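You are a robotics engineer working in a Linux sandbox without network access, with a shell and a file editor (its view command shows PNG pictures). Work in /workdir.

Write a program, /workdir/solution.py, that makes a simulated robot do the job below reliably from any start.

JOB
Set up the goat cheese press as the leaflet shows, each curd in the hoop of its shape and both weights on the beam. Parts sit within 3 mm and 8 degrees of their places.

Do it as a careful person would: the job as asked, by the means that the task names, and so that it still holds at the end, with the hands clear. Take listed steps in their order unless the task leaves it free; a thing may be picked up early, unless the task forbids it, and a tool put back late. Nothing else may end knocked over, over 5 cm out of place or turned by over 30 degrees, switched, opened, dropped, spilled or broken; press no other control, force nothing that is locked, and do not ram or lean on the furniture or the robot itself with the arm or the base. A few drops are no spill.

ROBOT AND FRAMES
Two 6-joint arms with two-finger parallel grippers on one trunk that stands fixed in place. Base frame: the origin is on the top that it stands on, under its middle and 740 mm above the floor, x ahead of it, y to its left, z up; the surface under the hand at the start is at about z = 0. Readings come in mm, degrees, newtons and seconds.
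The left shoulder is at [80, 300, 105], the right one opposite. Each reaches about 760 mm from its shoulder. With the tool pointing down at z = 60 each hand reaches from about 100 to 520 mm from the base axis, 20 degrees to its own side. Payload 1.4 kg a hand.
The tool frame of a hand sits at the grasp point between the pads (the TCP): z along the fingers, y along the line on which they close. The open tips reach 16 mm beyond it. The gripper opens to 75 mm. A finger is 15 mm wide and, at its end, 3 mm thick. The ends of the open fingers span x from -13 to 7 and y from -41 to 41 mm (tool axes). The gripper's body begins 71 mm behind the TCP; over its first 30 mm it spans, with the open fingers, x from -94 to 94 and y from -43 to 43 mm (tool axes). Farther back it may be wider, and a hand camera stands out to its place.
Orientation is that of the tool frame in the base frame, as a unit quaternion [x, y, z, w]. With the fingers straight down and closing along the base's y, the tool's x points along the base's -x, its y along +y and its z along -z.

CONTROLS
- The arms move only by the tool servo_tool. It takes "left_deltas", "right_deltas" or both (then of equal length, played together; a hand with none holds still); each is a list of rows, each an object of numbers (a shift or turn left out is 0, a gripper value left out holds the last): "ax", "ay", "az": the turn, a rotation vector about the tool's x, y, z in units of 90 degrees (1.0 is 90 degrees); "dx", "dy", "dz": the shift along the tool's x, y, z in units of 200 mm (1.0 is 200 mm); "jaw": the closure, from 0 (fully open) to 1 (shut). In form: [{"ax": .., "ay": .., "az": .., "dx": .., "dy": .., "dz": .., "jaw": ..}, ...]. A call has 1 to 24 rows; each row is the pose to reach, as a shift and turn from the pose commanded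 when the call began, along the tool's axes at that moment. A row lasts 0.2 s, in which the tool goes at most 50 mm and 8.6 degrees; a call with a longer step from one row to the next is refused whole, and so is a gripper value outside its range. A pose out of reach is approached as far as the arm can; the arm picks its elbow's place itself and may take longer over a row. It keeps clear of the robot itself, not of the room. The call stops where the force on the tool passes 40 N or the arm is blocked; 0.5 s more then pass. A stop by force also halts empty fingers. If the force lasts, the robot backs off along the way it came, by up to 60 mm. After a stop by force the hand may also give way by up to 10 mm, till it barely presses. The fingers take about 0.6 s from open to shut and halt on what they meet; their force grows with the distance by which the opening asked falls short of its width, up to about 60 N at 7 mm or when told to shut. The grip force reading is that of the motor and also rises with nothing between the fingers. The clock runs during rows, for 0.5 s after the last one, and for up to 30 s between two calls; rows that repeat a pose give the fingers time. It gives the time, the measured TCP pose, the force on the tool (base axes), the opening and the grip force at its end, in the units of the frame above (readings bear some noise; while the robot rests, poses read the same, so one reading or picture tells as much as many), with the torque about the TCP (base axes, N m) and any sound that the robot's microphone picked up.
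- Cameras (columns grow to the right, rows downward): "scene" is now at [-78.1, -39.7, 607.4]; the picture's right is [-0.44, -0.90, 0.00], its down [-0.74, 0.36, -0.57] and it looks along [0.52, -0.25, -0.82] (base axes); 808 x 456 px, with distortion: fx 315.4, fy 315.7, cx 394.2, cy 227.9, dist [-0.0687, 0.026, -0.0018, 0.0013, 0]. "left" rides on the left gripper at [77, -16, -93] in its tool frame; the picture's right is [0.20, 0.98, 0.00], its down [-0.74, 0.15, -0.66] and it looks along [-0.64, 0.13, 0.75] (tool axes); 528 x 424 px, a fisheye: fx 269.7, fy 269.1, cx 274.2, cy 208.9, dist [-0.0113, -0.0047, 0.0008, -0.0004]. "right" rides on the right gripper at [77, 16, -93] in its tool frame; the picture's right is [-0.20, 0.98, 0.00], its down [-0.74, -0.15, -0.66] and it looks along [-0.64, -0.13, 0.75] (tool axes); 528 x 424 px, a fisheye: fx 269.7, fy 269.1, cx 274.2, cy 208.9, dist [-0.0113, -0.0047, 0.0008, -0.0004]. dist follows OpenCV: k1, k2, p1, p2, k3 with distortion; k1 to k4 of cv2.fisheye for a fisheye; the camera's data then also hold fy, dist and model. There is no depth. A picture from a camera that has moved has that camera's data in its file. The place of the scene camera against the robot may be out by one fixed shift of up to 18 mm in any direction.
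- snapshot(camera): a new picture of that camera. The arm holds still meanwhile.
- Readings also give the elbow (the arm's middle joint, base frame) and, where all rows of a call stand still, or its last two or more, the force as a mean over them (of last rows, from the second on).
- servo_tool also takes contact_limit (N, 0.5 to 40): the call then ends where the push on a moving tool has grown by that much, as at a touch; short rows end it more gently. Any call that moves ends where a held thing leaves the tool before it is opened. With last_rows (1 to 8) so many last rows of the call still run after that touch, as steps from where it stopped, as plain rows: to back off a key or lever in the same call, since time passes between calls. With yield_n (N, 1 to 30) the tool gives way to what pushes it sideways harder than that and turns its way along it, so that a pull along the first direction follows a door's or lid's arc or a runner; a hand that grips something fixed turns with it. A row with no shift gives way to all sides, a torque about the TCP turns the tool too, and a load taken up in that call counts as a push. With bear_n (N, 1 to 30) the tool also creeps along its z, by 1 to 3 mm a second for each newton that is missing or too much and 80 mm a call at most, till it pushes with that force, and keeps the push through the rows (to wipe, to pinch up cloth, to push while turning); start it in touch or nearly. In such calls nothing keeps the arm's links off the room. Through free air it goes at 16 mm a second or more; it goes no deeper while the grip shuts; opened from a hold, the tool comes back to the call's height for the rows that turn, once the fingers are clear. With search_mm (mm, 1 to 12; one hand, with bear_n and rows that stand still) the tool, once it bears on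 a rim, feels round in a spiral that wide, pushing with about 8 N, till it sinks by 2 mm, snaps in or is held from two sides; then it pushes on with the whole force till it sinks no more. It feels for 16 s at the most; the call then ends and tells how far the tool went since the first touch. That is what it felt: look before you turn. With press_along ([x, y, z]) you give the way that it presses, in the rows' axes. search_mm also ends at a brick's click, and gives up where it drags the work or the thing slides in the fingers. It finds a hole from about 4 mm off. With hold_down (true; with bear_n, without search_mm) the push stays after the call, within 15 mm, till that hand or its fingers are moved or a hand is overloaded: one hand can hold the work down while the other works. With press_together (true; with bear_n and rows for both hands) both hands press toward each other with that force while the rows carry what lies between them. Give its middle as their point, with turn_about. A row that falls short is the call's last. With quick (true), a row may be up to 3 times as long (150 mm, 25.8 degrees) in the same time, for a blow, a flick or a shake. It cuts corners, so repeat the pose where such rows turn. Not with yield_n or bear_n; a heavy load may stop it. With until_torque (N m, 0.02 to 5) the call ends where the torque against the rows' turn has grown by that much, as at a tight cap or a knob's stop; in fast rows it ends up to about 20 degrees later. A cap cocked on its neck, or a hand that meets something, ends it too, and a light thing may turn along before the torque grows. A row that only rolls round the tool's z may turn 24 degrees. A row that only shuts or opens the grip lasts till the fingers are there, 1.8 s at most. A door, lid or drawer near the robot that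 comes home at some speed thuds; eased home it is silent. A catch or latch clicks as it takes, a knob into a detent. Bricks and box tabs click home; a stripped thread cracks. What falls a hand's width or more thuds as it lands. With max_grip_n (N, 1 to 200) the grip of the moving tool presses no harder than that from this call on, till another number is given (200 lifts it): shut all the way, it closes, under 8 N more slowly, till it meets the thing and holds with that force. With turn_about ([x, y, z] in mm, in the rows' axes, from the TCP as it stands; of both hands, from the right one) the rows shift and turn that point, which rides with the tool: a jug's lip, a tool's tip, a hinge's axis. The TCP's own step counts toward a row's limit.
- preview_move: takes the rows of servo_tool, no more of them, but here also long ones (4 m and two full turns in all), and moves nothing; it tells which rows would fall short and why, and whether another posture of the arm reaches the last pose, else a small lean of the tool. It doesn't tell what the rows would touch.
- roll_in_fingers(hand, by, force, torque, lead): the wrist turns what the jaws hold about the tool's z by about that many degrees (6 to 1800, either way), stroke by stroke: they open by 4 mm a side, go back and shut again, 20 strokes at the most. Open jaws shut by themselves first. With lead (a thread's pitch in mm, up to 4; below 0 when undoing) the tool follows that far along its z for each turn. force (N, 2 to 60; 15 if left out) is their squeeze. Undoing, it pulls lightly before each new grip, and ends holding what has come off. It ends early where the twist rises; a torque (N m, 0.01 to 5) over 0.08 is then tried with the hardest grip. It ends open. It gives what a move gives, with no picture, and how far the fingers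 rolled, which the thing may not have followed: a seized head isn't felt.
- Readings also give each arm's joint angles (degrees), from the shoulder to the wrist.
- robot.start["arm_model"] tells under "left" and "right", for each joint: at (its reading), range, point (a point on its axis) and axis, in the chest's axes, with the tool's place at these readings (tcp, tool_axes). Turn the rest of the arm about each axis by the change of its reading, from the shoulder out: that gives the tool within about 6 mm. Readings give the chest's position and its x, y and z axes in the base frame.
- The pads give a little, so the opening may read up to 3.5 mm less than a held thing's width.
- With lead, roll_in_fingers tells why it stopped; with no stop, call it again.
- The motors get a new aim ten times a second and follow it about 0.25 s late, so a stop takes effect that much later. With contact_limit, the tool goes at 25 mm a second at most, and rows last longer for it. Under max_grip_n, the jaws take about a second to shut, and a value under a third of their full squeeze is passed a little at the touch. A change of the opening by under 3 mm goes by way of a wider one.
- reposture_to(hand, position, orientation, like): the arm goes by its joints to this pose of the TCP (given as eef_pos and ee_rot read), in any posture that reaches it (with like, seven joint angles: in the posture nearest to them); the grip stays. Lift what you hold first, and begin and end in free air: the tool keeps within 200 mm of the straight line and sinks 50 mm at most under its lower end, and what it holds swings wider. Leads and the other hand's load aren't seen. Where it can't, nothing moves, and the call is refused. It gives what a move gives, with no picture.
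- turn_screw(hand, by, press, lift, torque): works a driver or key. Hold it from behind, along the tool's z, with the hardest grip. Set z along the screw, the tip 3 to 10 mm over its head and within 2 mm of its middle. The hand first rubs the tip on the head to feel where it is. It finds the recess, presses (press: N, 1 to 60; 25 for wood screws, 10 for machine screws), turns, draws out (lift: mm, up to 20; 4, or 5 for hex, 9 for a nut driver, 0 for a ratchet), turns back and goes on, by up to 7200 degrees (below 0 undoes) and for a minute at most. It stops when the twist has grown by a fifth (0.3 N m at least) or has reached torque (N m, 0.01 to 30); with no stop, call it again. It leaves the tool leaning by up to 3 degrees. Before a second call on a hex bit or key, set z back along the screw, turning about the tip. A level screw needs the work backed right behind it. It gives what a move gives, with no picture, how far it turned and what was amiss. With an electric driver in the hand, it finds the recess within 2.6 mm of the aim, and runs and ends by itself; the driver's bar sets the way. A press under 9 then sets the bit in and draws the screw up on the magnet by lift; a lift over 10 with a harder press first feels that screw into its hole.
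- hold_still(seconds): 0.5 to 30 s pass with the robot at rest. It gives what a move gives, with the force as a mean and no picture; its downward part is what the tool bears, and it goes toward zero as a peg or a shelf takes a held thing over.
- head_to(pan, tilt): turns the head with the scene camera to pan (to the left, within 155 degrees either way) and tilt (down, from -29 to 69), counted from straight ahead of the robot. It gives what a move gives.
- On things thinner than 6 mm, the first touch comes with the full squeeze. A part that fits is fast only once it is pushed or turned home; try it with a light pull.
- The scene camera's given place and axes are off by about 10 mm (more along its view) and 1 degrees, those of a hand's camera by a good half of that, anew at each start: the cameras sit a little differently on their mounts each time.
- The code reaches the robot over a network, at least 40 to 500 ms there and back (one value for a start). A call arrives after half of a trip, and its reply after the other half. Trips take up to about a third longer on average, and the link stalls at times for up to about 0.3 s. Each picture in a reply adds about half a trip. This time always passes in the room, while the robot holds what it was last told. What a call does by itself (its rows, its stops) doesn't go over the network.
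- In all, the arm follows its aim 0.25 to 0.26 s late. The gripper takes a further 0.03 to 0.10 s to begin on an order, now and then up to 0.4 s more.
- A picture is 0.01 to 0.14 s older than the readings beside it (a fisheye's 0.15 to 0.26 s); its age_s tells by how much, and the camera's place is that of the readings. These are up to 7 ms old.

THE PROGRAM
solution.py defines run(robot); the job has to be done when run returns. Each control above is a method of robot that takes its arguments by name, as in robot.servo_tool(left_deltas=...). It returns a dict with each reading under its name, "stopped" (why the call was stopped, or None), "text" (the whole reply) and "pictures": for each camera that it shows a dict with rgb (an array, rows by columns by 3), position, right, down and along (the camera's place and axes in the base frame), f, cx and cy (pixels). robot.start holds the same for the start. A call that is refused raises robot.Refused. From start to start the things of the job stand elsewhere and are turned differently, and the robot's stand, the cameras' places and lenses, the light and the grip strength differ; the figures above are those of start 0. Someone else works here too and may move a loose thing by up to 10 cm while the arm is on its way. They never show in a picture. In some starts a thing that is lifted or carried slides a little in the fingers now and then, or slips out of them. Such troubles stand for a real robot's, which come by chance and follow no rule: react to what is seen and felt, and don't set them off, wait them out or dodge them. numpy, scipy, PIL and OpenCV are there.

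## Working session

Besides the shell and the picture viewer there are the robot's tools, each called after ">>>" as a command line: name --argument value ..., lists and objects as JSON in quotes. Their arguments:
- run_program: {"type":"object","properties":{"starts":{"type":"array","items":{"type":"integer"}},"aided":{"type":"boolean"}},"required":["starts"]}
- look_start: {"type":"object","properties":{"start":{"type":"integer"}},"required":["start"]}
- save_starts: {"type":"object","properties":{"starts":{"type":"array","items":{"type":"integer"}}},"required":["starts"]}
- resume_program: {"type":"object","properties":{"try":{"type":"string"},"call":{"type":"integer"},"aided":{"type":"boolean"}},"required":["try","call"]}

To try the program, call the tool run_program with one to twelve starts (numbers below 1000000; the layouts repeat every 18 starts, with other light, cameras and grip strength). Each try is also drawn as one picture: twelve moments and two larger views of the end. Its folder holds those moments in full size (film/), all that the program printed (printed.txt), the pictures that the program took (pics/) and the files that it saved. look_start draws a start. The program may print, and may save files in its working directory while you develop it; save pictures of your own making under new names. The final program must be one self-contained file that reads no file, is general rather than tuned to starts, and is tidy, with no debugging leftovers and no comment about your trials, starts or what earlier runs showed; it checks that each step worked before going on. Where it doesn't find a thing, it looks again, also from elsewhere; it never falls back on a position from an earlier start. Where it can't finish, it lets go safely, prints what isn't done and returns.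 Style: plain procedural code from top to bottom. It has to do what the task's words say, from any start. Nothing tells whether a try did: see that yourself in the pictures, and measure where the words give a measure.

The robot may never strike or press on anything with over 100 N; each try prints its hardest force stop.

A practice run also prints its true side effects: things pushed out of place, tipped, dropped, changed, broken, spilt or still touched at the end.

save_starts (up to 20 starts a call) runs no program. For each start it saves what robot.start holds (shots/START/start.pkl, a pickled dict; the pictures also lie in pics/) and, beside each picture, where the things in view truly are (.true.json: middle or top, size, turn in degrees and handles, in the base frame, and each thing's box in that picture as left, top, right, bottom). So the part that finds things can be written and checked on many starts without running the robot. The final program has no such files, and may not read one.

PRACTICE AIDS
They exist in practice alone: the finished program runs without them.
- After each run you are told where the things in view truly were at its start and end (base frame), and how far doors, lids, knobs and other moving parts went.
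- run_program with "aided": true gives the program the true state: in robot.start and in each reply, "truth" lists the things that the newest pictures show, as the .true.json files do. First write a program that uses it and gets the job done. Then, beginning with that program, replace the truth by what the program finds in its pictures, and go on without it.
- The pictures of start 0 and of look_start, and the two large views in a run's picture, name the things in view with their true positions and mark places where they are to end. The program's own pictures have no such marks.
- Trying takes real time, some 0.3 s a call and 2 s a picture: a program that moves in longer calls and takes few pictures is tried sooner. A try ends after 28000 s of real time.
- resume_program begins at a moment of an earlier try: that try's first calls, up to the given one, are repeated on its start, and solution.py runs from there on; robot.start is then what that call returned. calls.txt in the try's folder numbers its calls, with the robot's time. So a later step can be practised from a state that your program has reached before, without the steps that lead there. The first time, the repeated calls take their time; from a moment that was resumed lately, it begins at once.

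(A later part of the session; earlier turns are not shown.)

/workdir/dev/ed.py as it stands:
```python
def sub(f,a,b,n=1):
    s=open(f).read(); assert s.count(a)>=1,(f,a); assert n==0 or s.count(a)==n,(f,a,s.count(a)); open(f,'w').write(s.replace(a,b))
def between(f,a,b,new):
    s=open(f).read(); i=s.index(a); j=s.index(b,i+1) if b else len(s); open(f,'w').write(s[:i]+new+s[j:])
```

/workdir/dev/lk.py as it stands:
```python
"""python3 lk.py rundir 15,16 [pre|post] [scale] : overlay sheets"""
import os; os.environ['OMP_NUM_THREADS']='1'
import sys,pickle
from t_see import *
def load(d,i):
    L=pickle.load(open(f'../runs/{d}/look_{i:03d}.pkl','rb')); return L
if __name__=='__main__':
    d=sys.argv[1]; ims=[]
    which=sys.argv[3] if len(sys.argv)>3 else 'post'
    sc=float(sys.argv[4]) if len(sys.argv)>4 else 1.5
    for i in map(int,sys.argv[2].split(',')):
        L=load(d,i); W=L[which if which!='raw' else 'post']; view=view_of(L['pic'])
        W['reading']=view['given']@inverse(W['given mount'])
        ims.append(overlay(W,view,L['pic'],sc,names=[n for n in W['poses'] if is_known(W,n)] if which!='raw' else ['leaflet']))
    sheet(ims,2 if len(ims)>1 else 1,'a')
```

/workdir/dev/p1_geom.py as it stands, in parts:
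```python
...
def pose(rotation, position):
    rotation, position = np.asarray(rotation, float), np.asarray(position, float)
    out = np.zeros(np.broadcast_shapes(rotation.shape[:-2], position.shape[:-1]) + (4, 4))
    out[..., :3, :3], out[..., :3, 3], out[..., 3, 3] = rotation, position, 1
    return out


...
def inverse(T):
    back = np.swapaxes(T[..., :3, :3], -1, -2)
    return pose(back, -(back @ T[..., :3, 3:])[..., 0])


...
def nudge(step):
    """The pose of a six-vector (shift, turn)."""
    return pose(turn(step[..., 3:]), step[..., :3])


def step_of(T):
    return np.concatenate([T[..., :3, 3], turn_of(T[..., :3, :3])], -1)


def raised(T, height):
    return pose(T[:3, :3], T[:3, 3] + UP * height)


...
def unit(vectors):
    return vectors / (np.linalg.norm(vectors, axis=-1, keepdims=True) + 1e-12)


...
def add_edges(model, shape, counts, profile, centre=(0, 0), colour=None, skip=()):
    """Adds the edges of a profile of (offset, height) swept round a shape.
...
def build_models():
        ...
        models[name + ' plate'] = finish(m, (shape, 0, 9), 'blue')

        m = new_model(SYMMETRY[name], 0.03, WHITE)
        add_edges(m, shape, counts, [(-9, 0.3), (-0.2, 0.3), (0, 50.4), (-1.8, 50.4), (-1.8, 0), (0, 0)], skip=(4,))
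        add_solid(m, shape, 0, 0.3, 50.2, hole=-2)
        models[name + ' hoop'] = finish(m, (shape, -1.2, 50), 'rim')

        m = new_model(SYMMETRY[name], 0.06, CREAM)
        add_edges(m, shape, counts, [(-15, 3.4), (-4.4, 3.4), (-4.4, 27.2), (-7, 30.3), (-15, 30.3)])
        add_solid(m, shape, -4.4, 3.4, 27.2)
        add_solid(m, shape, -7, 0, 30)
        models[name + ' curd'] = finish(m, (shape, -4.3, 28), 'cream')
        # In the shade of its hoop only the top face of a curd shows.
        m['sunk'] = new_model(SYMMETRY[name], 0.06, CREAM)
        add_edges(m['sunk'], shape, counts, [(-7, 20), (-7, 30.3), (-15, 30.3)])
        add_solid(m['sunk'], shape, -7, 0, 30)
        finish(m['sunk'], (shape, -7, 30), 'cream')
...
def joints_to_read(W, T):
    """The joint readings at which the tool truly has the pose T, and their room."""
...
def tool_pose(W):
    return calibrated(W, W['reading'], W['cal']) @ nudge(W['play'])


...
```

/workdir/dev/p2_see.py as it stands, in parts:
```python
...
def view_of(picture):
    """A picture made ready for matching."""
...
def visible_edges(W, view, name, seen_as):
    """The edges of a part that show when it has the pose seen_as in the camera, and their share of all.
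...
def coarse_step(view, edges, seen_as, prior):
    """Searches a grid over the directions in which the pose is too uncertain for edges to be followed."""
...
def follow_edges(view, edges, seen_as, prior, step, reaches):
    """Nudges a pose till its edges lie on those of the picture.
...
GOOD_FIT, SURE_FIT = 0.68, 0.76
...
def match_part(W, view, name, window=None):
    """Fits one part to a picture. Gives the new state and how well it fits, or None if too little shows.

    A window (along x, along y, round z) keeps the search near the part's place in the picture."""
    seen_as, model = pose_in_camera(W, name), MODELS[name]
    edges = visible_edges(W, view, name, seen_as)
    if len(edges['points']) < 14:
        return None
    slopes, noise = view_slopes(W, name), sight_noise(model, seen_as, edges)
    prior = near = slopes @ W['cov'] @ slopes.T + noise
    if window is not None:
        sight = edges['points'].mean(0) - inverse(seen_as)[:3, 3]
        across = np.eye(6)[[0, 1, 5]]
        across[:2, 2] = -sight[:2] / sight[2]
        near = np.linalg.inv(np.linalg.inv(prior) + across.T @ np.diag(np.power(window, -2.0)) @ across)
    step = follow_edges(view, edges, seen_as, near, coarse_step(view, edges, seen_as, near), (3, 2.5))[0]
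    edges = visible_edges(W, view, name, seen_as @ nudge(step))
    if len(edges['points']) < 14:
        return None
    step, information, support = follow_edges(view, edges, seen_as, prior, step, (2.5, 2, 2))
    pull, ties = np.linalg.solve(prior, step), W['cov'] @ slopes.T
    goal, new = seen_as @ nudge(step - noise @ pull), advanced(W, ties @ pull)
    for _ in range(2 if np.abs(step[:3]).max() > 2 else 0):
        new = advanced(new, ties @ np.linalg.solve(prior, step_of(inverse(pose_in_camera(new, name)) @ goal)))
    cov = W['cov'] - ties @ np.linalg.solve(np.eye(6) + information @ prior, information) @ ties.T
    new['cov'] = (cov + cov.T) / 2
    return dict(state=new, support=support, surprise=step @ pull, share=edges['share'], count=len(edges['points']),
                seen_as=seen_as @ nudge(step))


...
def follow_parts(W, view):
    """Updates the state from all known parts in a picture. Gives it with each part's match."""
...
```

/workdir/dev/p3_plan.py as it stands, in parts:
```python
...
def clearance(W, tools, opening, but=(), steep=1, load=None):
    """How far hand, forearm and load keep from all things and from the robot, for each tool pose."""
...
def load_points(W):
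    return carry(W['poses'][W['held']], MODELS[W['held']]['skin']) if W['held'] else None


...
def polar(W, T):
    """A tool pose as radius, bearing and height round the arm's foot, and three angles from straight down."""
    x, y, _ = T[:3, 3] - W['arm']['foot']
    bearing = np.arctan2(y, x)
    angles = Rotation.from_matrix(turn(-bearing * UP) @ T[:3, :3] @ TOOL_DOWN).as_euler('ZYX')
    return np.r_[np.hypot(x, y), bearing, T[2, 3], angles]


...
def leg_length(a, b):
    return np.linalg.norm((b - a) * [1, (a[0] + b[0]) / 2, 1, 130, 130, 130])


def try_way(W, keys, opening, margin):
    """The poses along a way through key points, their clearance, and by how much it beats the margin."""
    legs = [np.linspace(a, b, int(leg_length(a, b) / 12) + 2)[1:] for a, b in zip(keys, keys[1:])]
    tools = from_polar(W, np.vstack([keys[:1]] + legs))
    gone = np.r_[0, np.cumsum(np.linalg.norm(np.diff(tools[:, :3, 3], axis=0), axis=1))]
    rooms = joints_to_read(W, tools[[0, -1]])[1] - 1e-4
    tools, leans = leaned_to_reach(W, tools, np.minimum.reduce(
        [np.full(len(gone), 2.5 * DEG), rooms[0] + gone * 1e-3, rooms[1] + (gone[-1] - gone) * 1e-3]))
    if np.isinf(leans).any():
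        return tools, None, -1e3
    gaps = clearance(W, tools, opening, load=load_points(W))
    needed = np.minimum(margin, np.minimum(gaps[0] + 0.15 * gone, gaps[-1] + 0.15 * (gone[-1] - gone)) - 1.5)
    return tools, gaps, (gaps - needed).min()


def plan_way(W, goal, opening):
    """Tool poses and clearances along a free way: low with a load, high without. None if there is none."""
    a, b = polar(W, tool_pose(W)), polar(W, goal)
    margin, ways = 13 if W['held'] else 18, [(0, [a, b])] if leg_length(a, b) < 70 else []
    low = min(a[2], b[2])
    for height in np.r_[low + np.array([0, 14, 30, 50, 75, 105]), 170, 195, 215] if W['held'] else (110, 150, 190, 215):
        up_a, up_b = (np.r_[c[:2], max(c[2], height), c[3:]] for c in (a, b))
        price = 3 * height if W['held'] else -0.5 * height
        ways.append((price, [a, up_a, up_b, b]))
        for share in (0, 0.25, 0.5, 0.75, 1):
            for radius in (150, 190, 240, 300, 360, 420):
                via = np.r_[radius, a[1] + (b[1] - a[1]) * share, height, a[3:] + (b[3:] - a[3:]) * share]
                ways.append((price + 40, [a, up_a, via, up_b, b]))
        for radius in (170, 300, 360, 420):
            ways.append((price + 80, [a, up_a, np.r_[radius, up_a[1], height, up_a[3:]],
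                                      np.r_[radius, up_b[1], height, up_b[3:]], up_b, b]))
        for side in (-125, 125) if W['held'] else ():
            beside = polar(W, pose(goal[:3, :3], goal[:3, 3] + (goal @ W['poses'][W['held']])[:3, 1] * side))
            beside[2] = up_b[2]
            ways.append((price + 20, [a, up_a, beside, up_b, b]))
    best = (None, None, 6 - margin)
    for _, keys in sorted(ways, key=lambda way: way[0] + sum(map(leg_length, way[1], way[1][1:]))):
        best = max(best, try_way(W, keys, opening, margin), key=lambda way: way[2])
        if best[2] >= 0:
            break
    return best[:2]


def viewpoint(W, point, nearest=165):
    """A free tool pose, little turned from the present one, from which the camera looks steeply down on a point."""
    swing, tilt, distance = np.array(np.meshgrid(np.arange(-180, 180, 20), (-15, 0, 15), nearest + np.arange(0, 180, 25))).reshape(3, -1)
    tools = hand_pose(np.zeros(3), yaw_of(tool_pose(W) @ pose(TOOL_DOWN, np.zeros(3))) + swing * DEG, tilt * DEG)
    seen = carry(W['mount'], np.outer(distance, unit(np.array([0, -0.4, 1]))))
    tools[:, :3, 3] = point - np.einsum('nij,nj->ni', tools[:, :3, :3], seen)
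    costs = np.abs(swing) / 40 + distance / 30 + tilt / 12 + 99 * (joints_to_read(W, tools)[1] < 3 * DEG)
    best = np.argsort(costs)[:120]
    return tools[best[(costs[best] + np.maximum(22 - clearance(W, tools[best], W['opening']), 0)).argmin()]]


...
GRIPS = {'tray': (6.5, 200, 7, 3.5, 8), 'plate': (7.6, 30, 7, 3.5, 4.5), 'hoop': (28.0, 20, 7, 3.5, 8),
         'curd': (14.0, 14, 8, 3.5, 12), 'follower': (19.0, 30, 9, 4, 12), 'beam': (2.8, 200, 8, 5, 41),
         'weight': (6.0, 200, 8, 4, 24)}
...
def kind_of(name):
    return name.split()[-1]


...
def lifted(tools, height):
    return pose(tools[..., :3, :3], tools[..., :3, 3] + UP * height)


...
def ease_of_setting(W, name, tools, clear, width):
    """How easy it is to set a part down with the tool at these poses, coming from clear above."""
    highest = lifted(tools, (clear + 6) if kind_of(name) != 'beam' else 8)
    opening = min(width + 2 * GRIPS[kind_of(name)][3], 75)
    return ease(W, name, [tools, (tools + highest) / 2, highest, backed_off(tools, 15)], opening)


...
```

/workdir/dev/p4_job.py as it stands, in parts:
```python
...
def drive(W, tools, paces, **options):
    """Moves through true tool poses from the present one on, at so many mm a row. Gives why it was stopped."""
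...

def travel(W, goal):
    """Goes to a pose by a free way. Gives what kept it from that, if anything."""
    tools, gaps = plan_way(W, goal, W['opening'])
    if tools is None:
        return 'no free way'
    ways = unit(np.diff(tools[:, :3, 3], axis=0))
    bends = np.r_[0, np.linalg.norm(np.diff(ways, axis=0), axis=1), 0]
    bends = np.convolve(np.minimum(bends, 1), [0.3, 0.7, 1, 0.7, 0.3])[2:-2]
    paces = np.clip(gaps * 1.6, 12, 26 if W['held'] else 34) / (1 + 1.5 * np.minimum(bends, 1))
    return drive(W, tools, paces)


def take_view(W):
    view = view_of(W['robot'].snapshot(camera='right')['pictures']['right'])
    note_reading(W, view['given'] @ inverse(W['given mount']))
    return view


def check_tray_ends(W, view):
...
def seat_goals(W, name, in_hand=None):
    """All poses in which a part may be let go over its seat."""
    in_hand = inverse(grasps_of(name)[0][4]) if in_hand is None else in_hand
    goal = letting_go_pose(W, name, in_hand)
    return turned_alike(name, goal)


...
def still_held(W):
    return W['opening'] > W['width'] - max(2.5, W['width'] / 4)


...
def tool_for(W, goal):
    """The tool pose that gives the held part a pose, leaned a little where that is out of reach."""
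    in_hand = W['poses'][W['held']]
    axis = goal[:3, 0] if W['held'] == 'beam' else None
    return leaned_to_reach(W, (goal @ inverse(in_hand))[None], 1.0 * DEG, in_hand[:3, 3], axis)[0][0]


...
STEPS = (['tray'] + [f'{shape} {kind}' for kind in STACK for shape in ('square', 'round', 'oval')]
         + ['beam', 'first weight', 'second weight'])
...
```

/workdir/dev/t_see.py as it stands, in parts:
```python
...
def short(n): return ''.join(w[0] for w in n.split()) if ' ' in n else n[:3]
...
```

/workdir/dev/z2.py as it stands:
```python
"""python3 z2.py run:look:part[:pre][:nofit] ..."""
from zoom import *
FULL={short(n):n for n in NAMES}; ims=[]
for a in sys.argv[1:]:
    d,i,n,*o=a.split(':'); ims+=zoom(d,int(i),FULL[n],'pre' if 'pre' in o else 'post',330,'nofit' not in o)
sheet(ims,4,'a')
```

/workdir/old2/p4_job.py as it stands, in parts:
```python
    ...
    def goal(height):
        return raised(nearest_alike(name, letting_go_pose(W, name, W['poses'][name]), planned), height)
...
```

View /workdir/v/a.png

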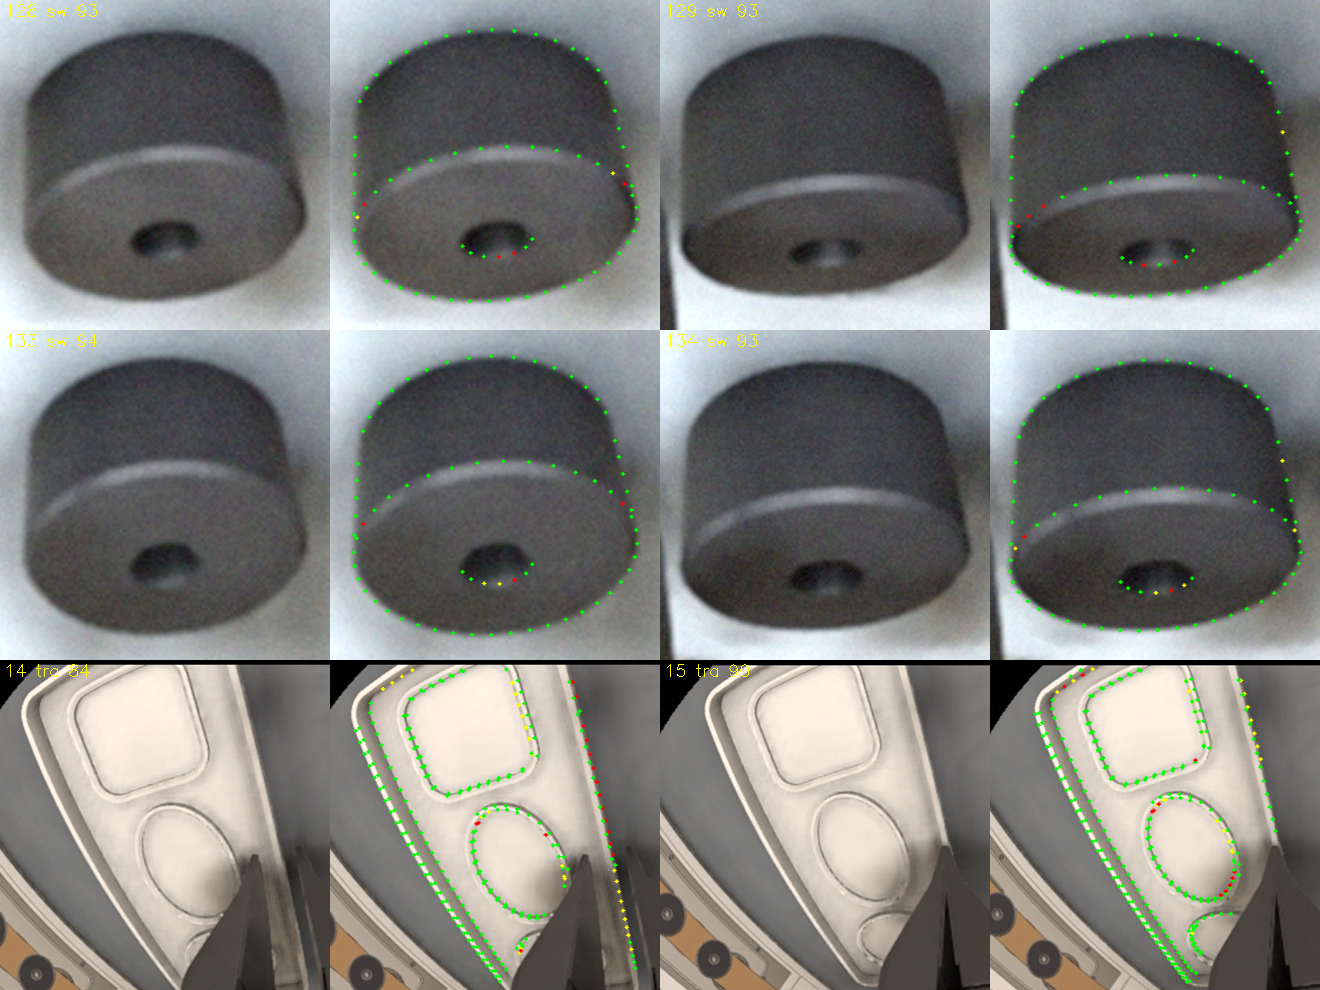

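```bash
cd /workdir/dev; export OMP_NUM_THREADS=1; python3 z2.py 012_start6:85:oc 012_start6:86:oc:nofit 012_start6:87:oc:nofit 012_start6:88:oc:nofit 012_start6:96:rh 012_start6:89:sh:nofit; grep -E "^  #(27[2-9]|28[4-9]) " ../runs/012_start6/dbg.txt | cut -c1-330
```

```text
  #273 t553 6r 38.9mm  {'contact_limit': 18} -> [456.4 -731.8 48.0] F [-2.1 2.3 -0.9] op 74.8 0.0 
  #275 t555 2r 6.9mm   -> [460.7 -731.2 42.3] F [0.1 -0.7 0.0] op 74.8 0.0 
  #276 t556 2r 0.8mm   -> [459.5 -730.4 40.0] F [-3.6 3.4 -2.0] op 74.8 0.0 
  #277 t557 2r 2.8mm   -> [461.1 -731.6 45.5] F [-2.8 2.8 -1.0] op 74.8 0.1 
  #278 t559 6r 51.0mm   -> [435.7 -715.2 84.6] F [0.2 -1.3 -1.1] op 74.8 0.0 
  #279 t561 15r 156.7mm   -> [379.1 -643.6 58.5] F [-0.4 -0.1 -1.2] op 74.8 0.0  REACH: row 9 (row 9: joint 4 at its end (1 is at the shoulder); short by 9.0 mm and 3.0 degrees)
  #285 t570 2r 6.0mm   -> [461.1 -730.9 43.1] F [-2.6 2.6 -0.9] op 74.8 0.0 
  #286 t572 2r 1.3mm   -> [459.3 -730.2 39.8] F [2.5 -3.4 0.8] op 74.8 0.0 
  #287 t573 2r 2.9mm   -> [460.3 -731.3 42.2] F [0.2 0.1 -1.6] op 74.8 0.0 
  #288 t575 2r 0.0mm 1.0 {'max_grip_n': 14} -> [459.8 -731.6 42.8] F [3.0 -2.6 1.2] op 57.9 16.7 
  #289 t576 3r 17.0mm   -> [451.9 -725.4 55.5] F [2.7 -3.0 0.2] op 57.9 16.8 
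```

View /workdir/v/a.png

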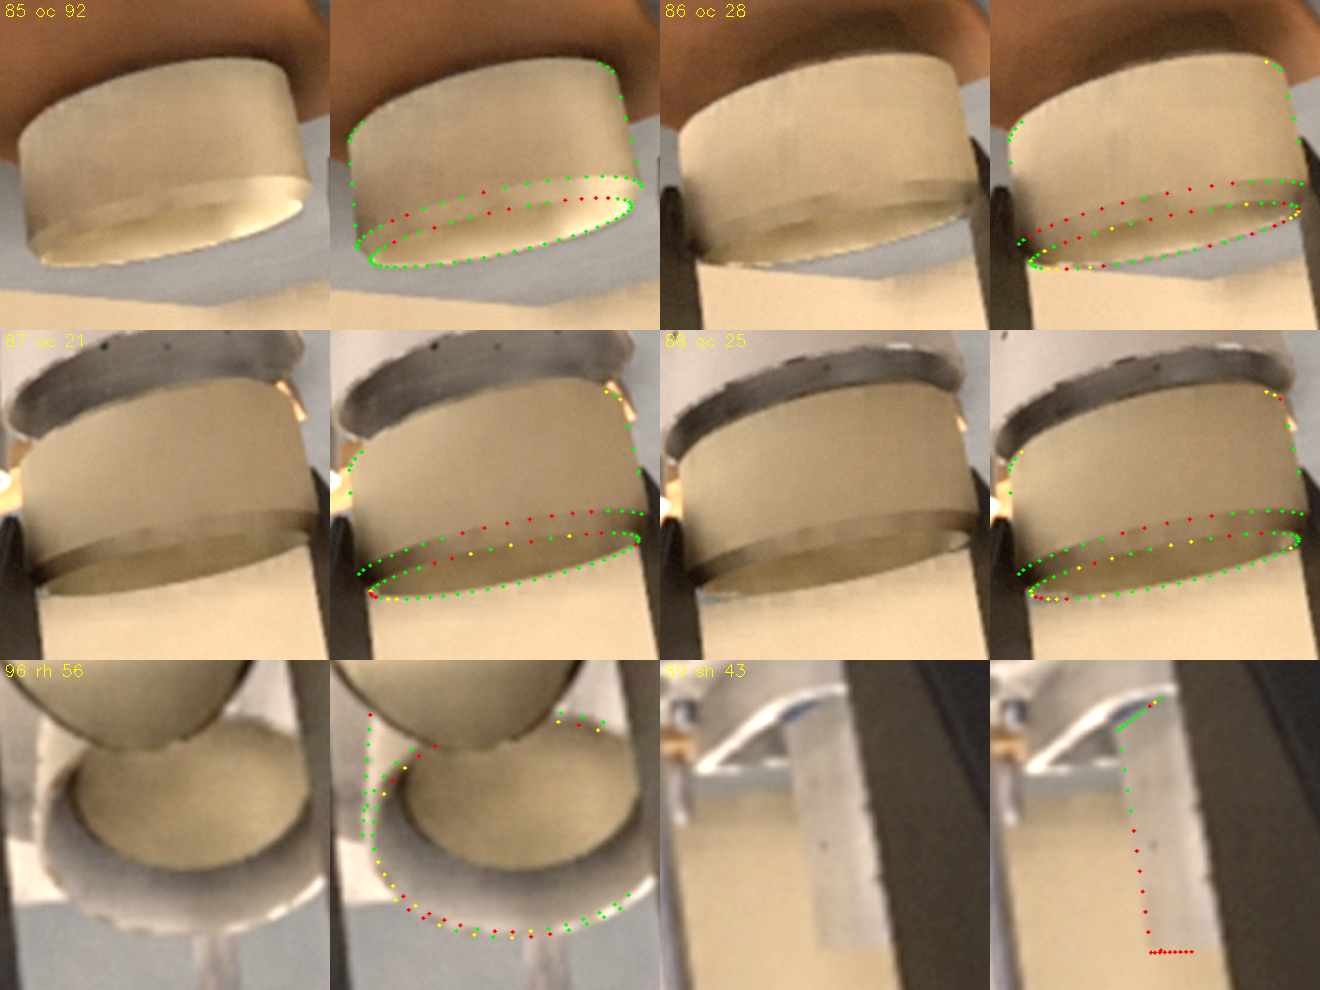

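```bash
cd /workdir/dev; export OMP_NUM_THREADS=1; python3 - <<'E'
from ed import *
sub('p1_geom.py',"add_edges(m, shape, counts, [(-15, 3.4), (-4.4, 3.4), (-4.4, 27.2), (-7, 30.3), (-15, 30.3)])","add_edges(m, shape, counts, [(-15, 0.3), (-7, 0.3), (-4.4, 3.3), (-4.4, 27.2), (-7, 30.3), (-15, 30.3)])")
sub('p4_job.py',"return W['opening'] > W['width'] - max(2.5, W['width'] / 4)","return W['opening'] > max(W['width'] - max(2.5, W['width'] / 4), 1)")
between('p2_see.py',"    step = follow_edges(view, edges, seen_as, near, coarse_step(","    edges = visible_edges(W, view, name, seen_as @ nudge(step))","""    step, _, support = follow_edges(view, edges, seen_as, near, coarse_step(view, edges, seen_as, near), (3, 2.5))
    if support < SURE_FIT and window is None:
        other, _, other_support = follow_edges(view, edges, seen_as, near, np.zeros(6), (3, 2.5))
        step = other if other_support > support else step
""")
E
python3 - <<'E'
import sys; sys.argv=['x']
from lk import *
for i in (86,87,88,93,94):
    L=load('012_start6',i); W=L['pre']; view=view_of(L['pic']); W['reading']=view['given']@inverse(W['given mount'])
    W,ms=follow_parts(W,view); print(i,{short(n):(round(m['support'],2),round(m['surprise'])) for n,m in ms.items() if m and n=='oval curd'})
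E
cat > t_carry.py <<'E'
"""python3 t_carry.py runs... : plots foot height along carrying ways"""
from lk import *
import p4_job as J,time,re
im=np.full((900,1300,3),255,'uint8'); tot=[]
for k,d in enumerate(sys.argv[1:]):
    txt=open(f'../runs/{d}/dbg.txt').read(); ls=[int(x) for x in re.findall(r" L(\d+) [^\n]*\n[^\n]*\npick_up -> True",txt)]
    for i in ls:
        W=load(d,i)['post']; n=W['held']; depth=GRIPS[kind_of(n)][4]
        goals=J.seat_goals(W,n,W['poses'][n]); sc=ease_of_setting(W,n,goals@inverse(W['poses'][n]),depth,W['width'])
        if sc.max()<0: continue
        t=time.time(); tools,gaps=plan_way(W,J.tool_for(W,raised(goals[sc.argmax()],depth+10)),W['opening']); t=time.time()-t
        if tools is None: print(d,n,'NO WAY'); continue
        P=(tools@W['poses'][n])[:,:3,3]; ds=np.linalg.norm(np.diff(P,axis=0),axis=1); s=np.r_[0,np.cumsum(ds)]; j=J.STEPS.index(n)
        o=np.array([20+j%4*320,200+j//4*220]); cv2.polylines(im,[np.int32(o+np.c_[s*.4,-P[:,2]])],False,[(200,0,0),(0,150,0),(0,0,200),(0,0,0),(200,0,200),(0,150,150)][k%6],1,cv2.LINE_AA)
        cv2.putText(im,n,tuple(o+[0,15]),0,.5,(0,0,0)); cv2.line(im,tuple(o),tuple(o+[300,0]),(150,150,150)); tot.append((s[-1],(ds*(P[1:,2]>45)).sum(),t,gaps[3:-3].min()))
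tot=np.array(tot); print('length, length above 45, time, gap',tot.mean(0).round(1),tot.max(0).round(1),tot.min(0).round(1)); cv2.imwrite('/workdir/v/a.png',im)
E
time python3 t_carry.py 012_start0 012_start3 012_start5
```

```text
86 {'oc': (np.float64(0.63), 0)}
87 {'oc': (np.float64(0.75), 0)}
88 {'oc': (np.float64(0.8), 1)}
93 {'oc': (np.float64(0.87), 2)}
94 {'oc': (np.float64(0.9), 0)}Traceback (most recent call last):
  File "/workdir/dev/t_carry.py", line 8, in <module>
    W=load(d,i)['post']; n=W['held']; depth=GRIPS[kind_of(n)][4]
                                            ^^^^^
NameError: name 'GRIPS' is not defined

real	0m0.394s
user	0m0.365s
sys	0m0.028s
```

View /workdir/v/a.png

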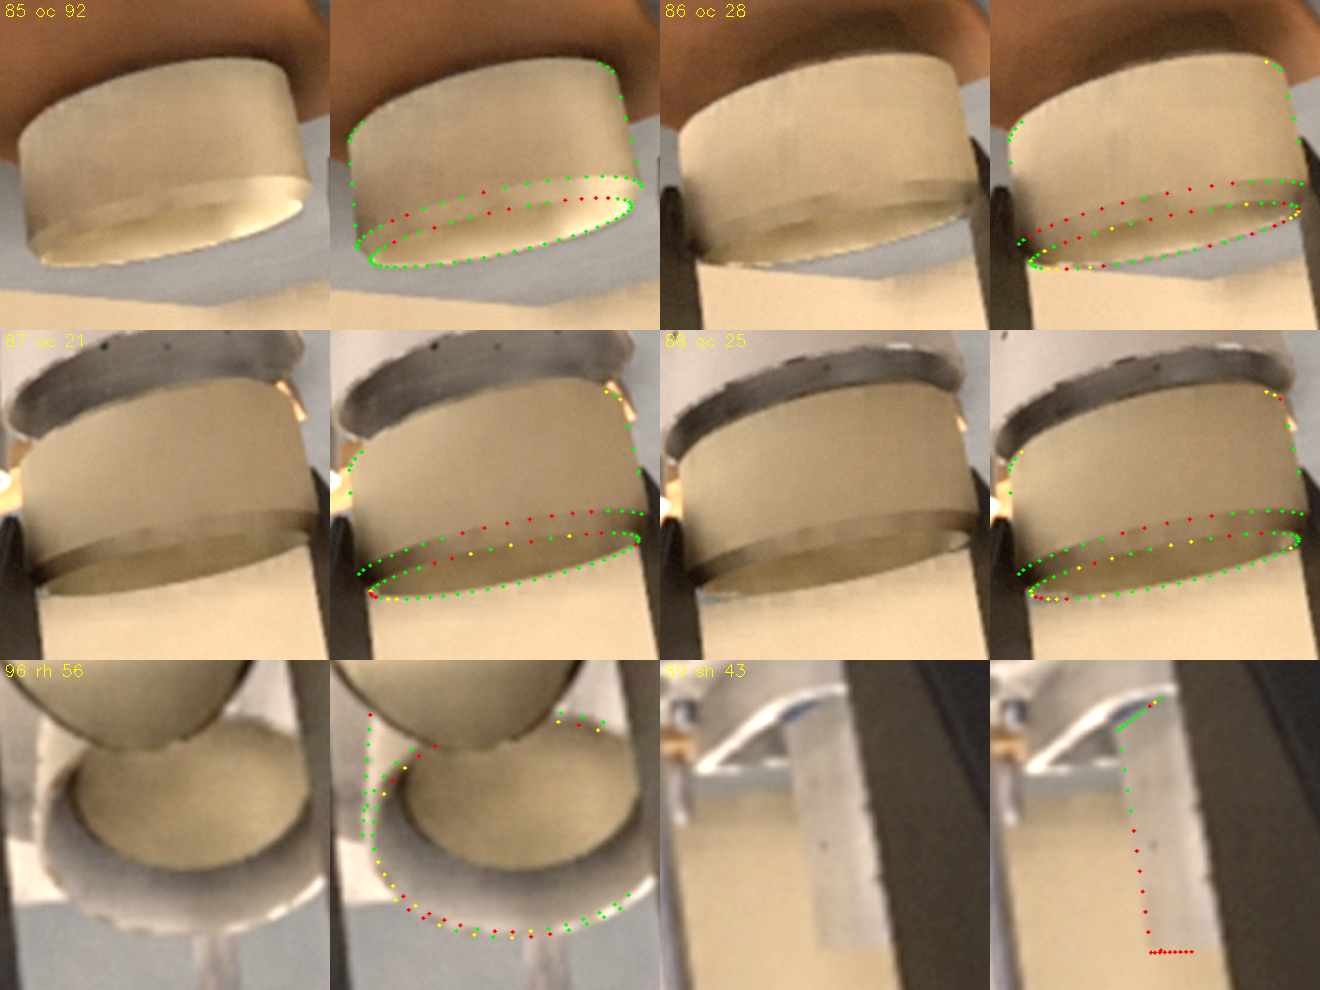

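```bash
cd /workdir/dev; export OMP_NUM_THREADS=1; sed -i 's/^import p4_job as J,time,re/import p4_job as J,time,re\nfrom p4_job import */' t_carry.py; time python3 t_carry.py 012_start0 012_start3 012_start5
```

```text
length, length above 45, time, gap [491.6 446.2   2.3  20. ] [743.2 711.1   6.6  39. ] [224.9   0.    0.4  12.3]
real	1m54.488s
user	1m53.121s
sys	0m1.284s
```

View /workdir/v/a.png

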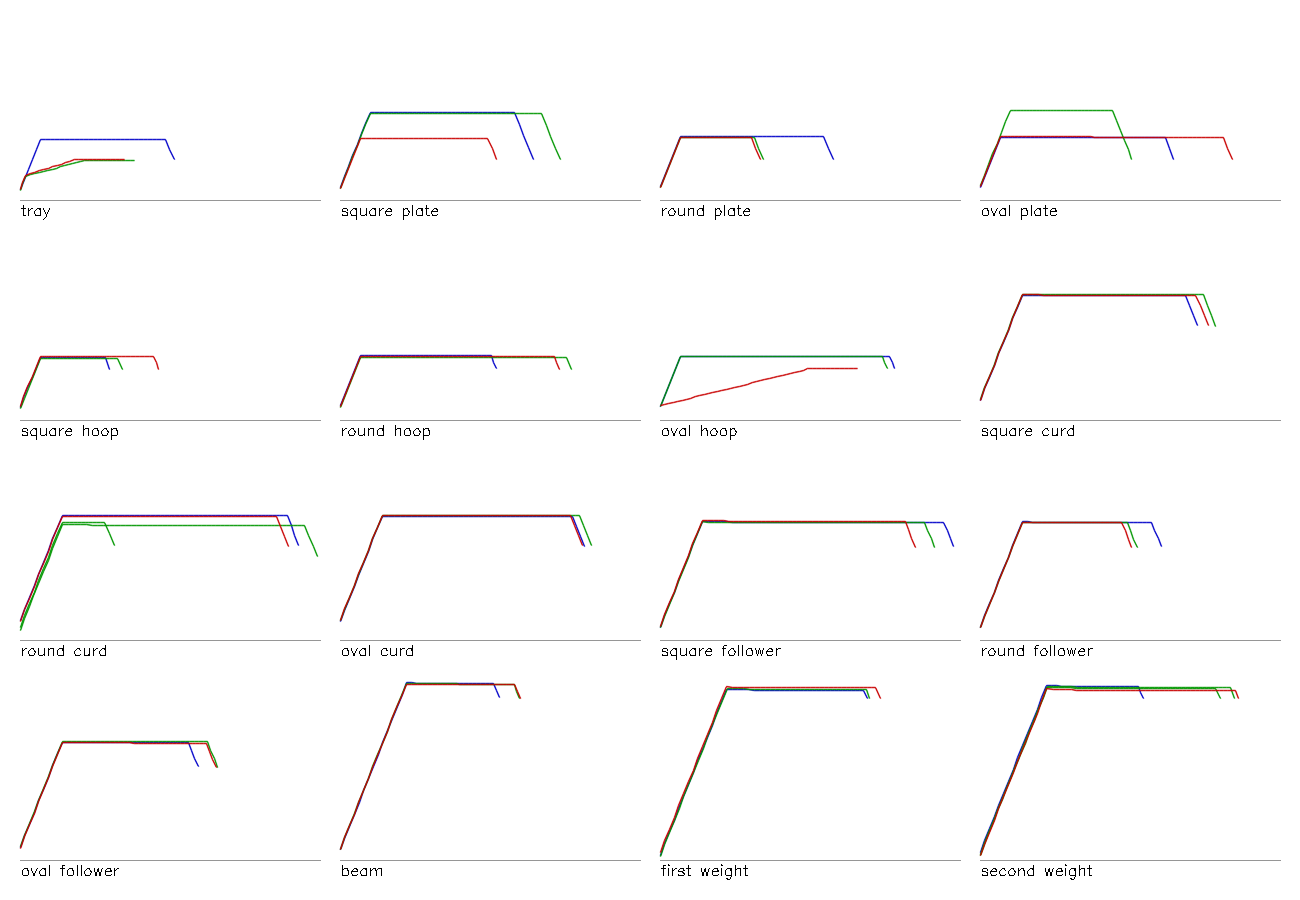

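```bash
cd /workdir/dev; cat > bias.py <<'E'
import re,sys,glob,collections,numpy as np
D=collections.defaultdict(list); E=collections.defaultdict(list)
for f in sum([glob.glob(f'../runs/{p}_start*/dbg.txt') for p in sys.argv[1:]],[]):
    t=open(f).read()
    for m in re.finditer(r"vs seat \[([^\]]*)\][^\n]*\nSEATED\? ([a-z ]+) est True \[.*\] true \w+ \[(.*)\]",t):
        e=np.array(m[3].split(),float)
        if abs(e[:2]).max()<8: D[m[2]].append(e); E[m[2]].append(np.array(m[1].split(),float))
np.set_printoptions(precision=1,suppress=True)
for k,v in D.items(): v=np.array(v); print(f'{k:16}',len(v),'true u,v mean',v[:,:2].mean(0),'sd',v[:,:2].std(0),'max',np.hypot(*v[:,:2].T).max().round(1),' est x,y vs seat',np.mean(E[k],0)[:2],np.std(E[k],0)[:2])
E
python3 bias.py 012; grep -h -A12 "line_up -> True" ../runs/012_start*/dbg.txt | grep -E "(tra|rp|op|sp) vs seat" | cut -c1-60 | head -0; for r in 0 3 5; do awk '/put_in_place (tray|round plate|oval plate) \(/{p=1} /put_in_place -> /{p=0} p' ../runs/012_start$r/dbg.txt | grep -E "vs seat" | awk '{a[NR]=$0} END{for(i=1;i<=NR;i++) if(a[i]!~/inhand/){print a[i-2];print a[i-1];print a[i]}}' | sed -e 's/inhand.*|/|/' | cut -c1-130; done
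```

```text
tray             6 true u,v mean [ 0.2 -0.3] sd [0.8 0.7] max 1.4  est x,y vs seat [-0.3 -0.1] [0.7 0.5]
square plate     6 true u,v mean [-0.1 -0.2] sd [0.5 0.4] max 1.1  est x,y vs seat [-0.1  0.4] [0.2 0.2]
round plate      6 true u,v mean [-0.1 -0.7] sd [0.8 1.1] max 2.2  est x,y vs seat [-0.3  0.2] [0.2 0.2]
oval plate       6 true u,v mean [ 0.2 -1.1] sd [0.8 0.4] max 2.0  est x,y vs seat [-0.  -0.4] [0.5 0.3]
square hoop      6 true u,v mean [-0.5 -1.1] sd [0.8 0.5] max 1.8  est x,y vs seat [-0.7  0.6] [0.3 0.2]
round hoop       6 true u,v mean [ 0.1 -0.9] sd [1.  0.9] max 2.2  est x,y vs seat [ 0.1 -0.1] [0.7 0.8]
oval hoop        6 true u,v mean [ 0.7 -1.2] sd [0.6 0.5] max 2.1  est x,y vs seat [-0.4 -0.3] [0.4 0.6]
square curd      6 true u,v mean [-0.1 -1.3] sd [0.7 0.9] max 2.6  est x,y vs seat [-0.1 -0.1] [0.5 0.1]
round curd       6 true u,v mean [ 0.3 -1. ] sd [0.8 1.2] max 3.2  est x,y vs seat [-0.3 -0. ] [0.4 0.4]
oval curd        6 true u,v mean [ 0.7 -0.7] sd [0.8 0.4] max 2.1  est x,y vs seat [0.4 0. ] [0.2 0.5]
square follower  6 true u,v mean [-0.3 -1.2] sd [0.4 1.1] max 2.6  est x,y vs seat [ 0.5 -0. ] [0.4 0.2]
round follower   6 true u,v mean [ 0.2 -1. ] sd [1.2 0.7] max 2.6  est x,y vs seat [-0.1 -0.1] [0.2 0.5]
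oval follower    6 true u,v mean [ 0.7 -1.6] sd [0.7 0.5] max 2.3  est x,y vs seat [-0.2  0. ] [0.4 0.2]
beam             6 true u,v mean [0.2 0. ] sd [0.4 0.6] max 1.0  est x,y vs seat [ 0.2 -0. ] [0.6 0.3]
second weight    6 true u,v mean [-0.   0.5] sd [0.6 1. ] max 1.9  est x,y vs seat [0.5 0.3] [0.9 0.3]
first weight     2 true u,v mean [-0.5 -0.7] sd [0.6 1.1] max 2.1  est x,y vs seat [-0.3  0.4] [0.1 0.5]
    tra vs seat [0.2 0.6 10.8] [0.2 -0.2] | truth z [33.0, 48.0] tilt 0 err [0.2 -0.4 -0.2 -0.2]
    tra vs seat [-0.4 -0.1 0.7] [0.2 -0.3] | truth z [23.0, 38.0] tilt 0 err [0.5 -0.1 0.7 -0.3]
    tra vs seat [-1.0 -0.5 -0.1] [0.1 -0.3] | truth z [22.0, 37.0] tilt 0 err [-0.0 -0.5 -0.1 -0.3]
    rp vs seat [-0.5 -0.6 7.1] [0.5 0.0] | truth z [33.0, 50.0] tilt 2 err [0.2 -1.3 -0.6 -0.4]
    rp vs seat [-0.1 -0.5 0.2] [0.3 0.0] | truth z [26.0, 43.0] tilt 2 err [0.5 -1.1 -1.5 -0.4]
    rp vs seat [-0.4 0.3 0.0] [0.0 0.0] | truth z [26.0, 41.0] tilt 0 err [0.4 -0.4 -0.7 -0.3]
    op vs seat [0.3 0.5 7.6] [0.3 -0.4] | truth z [31.0, 51.0] tilt 3 err [-0.1 0.3 -0.1 -0.6]
    op vs seat [0.1 0.3 0.9] [0.4 0.1] | truth z [26.0, 43.0] tilt 1 err [0.7 0.1 0.2 -1.1]
    op vs seat [0.5 -0.7 0.0] [0.0 0.4] | truth z [26.0, 41.0] tilt 0 err [0.2 -1.0 -0.7 -0.8]
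    tra vs seat [0.5 0.1 10.5] [0.2 -0.2] | truth z [32.0, 49.0] tilt 0 err [0.6 0.2 0.5 -0.2]
    tra vs seat [0.3 -0.0 -0.4] [0.2 -0.3] | truth z [22.0, 37.0] tilt 0 err [0.3 -0.0 -0.4 -0.3]
    tra vs seat [-0.3 0.3 -0.2] [0.1 -0.3] | truth z [22.0, 37.0] tilt 0 err [-0.3 0.3 -0.2 -0.3]
    rp vs seat [-0.0 -0.2 7.1] [0.2 0.0] | truth z [34.0, 50.0] tilt 1 err [-1.2 -0.8 -1.6 -1.3]
    rp vs seat [0.1 -0.4 0.1] [0.2 0.0] | truth z [27.0, 43.0] tilt 1 err [-1.1 -1.0 -1.6 -1.3]
    rp vs seat [-0.5 0.5 0.0] [0.0 0.0] | truth z [26.0, 41.0] tilt 0 err [-1.7 -0.0 -0.7 -1.3]
    op vs seat [-0.0 0.6 6.7] [0.1 0.0] | truth z [33.0, 49.0] tilt 1 err [0.4 0.1 -1.0 0.7]
    op vs seat [-0.5 0.5 -0.1] [0.2 -0.0] | truth z [26.0, 42.0] tilt 1 err [-0.0 1.0 -0.8 0.7]
    op vs seat [-1.0 -0.3 -0.0] [0.0 -0.2] | truth z [26.0, 41.0] tilt 0 err [0.4 0.2 -0.7 -0.5]
    tra vs seat [0.0 0.1 10.2] [0.1 0.3] | truth z [31.0, 48.0] tilt 0 err [-0.0 0.0 0.2 0.3]
    tra vs seat [-1.6 0.4 0.5] [0.3 0.1] | truth z [22.0, 37.0] tilt 0 err [-0.6 -0.6 0.5 0.1]
    tra vs seat [-0.2 0.8 -0.0] [0.1 -0.1] | truth z [22.0, 37.0] tilt 0 err [0.8 -0.2 -0.0 -0.1]
    rp vs seat [-0.4 -0.1 7.6] [0.3 0.0] | truth z [34.0, 50.0] tilt 1 err [-0.7 -0.4 -1.1 -0.2]
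    rp vs seat [0.1 -0.0 -0.1] [0.3 0.0] | truth z [26.0, 42.0] tilt 1 err [-0.2 -0.3 -0.8 -0.2]
    rp vs seat [-0.3 0.1 0.0] [0.0 0.0] | truth z [26.0, 41.0] tilt 0 err [-0.6 -0.2 -0.7 -0.2]
    op vs seat [-0.3 -0.3 6.5] [0.3 -0.1] | truth z [30.0, 49.0] tilt 3 err [0.3 -0.6 0.8 0.8]
    op vs seat [-0.3 -0.4 1.2] [0.5 0.2] | truth z [26.0, 43.0] tilt 2 err [0.3 -0.7 0.5 1.1]
    op vs seat [0.1 -0.1 0.0] [0.0 0.9] | truth z [26.0, 41.0] tilt 0 err [0.7 -0.4 -0.7 -0.2]
```

```bash
cd /workdir/dev; export OMP_NUM_THREADS=1; python3 - <<'E'
from ed import *
between('p3_plan.py',"def plan_way(W, goal, opening):","def viewpoint(",'''def lowered(W, tools, opening):
    """A way with a load, brought as far down as is free so that a slip does little harm, and its price."""
    feet = (tools @ W['poses'][W['held']])[:, 2, 3]
    drops, waiting = np.zeros(len(tools)), np.arange(1, len(tools) - 1)
    while len(waiting):
        tries = lifted(tools[waiting], -drops[waiting, None] - 9)
        waiting = waiting[(clearance(W, tries, opening, load=load_points(W)) > 19) & (joints_to_read(W, tries)[1] > 3 * DEG)]
        drops[waiting] += 9
    steps = step_of(tools[:-1] @ pose(np.eye(3), np.zeros(3)) @ inverse(tools[1:]))[:, 3:]
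    along = np.r_[0, np.cumsum(np.hypot(np.linalg.norm(np.diff(tools[:, :2, 3], axis=0), axis=1), 130 * np.linalg.norm(steps, axis=1)))]
    heights = np.minimum((feet - drops - 1.5 * np.abs(along[:, None] - along)).max(1), feet)
    tools = lifted(tools, (heights - feet)[:, None])
    lengths = np.hypot(np.diff(along), np.diff(heights))
    return tools[np.r_[True, lengths > 0.01]], lengths @ np.maximum(heights[1:], 35)


def ways_between(W, a, b, goal):
    """Key points of ways from a to b, those first that are short, and low with a load or high without."""
    ways = [(0, [a, b])] if leg_length(a, b) < 70 else []
    low = min(a[2], b[2])
    for height in np.r_[low + np.array([20, 50, 75, 105]), 170, 195, 215] if W['held'] else (110, 150, 190, 215):
        up_a, up_b = (np.r_[c[:2], max(c[2], height), c[3:]] for c in (a, b))
        price = 3 * height if W['held'] else -0.5 * height
        ways.append((price, [a, up_a, up_b, b]))
        for share in (0, 0.25, 0.5, 0.75, 1):
            for radius in (150, 190, 240, 300, 360, 420):
                via = np.r_[radius, a[1] + (b[1] - a[1]) * share, height, a[3:] + (b[3:] - a[3:]) * share]
                ways.append((price + 40, [a, up_a, via, up_b, b]))
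        for radius in (170, 300, 360, 420):
            ways.append((price + 80, [a, up_a, np.r_[radius, up_a[1], height, up_a[3:]],
                                      np.r_[radius, up_b[1], height, up_b[3:]], up_b, b]))
        for side in (-125, 125) if W['held'] else ():
            beside = polar(W, pose(goal[:3, :3], goal[:3, 3] + (goal @ W['poses'][W['held']])[:3, 1] * side))
            beside[2] = up_b[2]
            ways.append((price - 60, [a, up_a, beside, up_b, b]))
    return [keys for _, keys in sorted(ways, key=lambda way: way[0] + sum(map(leg_length, way[1], way[1][1:])))]


def plan_way(W, goal, opening):
    """Tool poses along a free way, or along the least tight one. None if there is none."""
    margin = 13 if W['held'] else 18
    free, tight = [], (None, 6 - margin)
    for keys in ways_between(W, polar(W, tool_pose(W)), polar(W, goal), goal):
        tools, spare = try_way(W, keys, opening, margin)
        if spare < 0:
            tight = max(tight, (tools, spare), key=lambda way: way[1])
        elif not W['held'] or len(keys) == 2:
            return tools
        else:
            free.append(lowered(W, tools, opening))
            if len(free) == 8:
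                break
    return min(free, key=lambda way: way[1])[0] if free else tight[0]


''')
sub('p3_plan.py',"step_of(tools[:-1] @ pose(np.eye(3), np.zeros(3)) @ inverse(tools[1:]))[:, 3:]","step_of(inverse(tools[:-1]) @ tools[1:])[:, 3:]")
sub('p3_plan.py','"""The poses along a way through key points, their clearance, and by how much it beats the margin."""','"""The poses along a way through key points, and by how much their clearance beats the margin."""')
sub('p3_plan.py',"return tools, None, -1e3","return tools, -1e3")
sub('p3_plan.py',"return tools, gaps, (gaps - needed).min()","return tools, (gaps - needed).min()")
between('p4_job.py',"def travel(W, goal):","def take_view(",'''def travel(W, goal):
    """Goes to a pose by a free way. Gives what kept it from that, if anything."""
    for _ in range(2):
        tools = plan_way(W, goal, W['opening'])
        if tools is None:
            return 'no free way'
        gaps = clearance(W, tools, W['opening'], load=load_points(W))
        ways = unit(np.diff(tools[:, :3, 3], axis=0))
        bends = np.r_[0, np.linalg.norm(np.diff(ways, axis=0), axis=1), 0]
        bends = np.convolve(np.minimum(bends, 1), [0.3, 0.7, 1, 0.7, 0.3])[2:-2]
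        paces = np.clip(gaps * (1.1 if W['held'] else 1.6), 12, 26 if W['held'] else 34) / (1 + 1.5 * np.minimum(bends, 1))
        stopped = drive(W, tools, paces)
        if stopped != 'fell short':
            break
    return stopped


''')
sub('t_carry.py',"tools,gaps=plan_way(","tools=plan_way(")
sub('t_carry.py',"        P=(tools@","        gaps=clearance(W,tools,W['opening'],load=load_points(W))\n        P=(tools@")
E
time python3 t_carry.py 012_start0 012_start3 012_start5
```

```text
length, length above 45, time, gap [476.2 256.5   2.3  18. ] [721.9 488.6   5.9  20.7] [184.7   0.    0.7  12.3]
real	1m54.443s
user	1m52.743s
sys	0m1.588s
```

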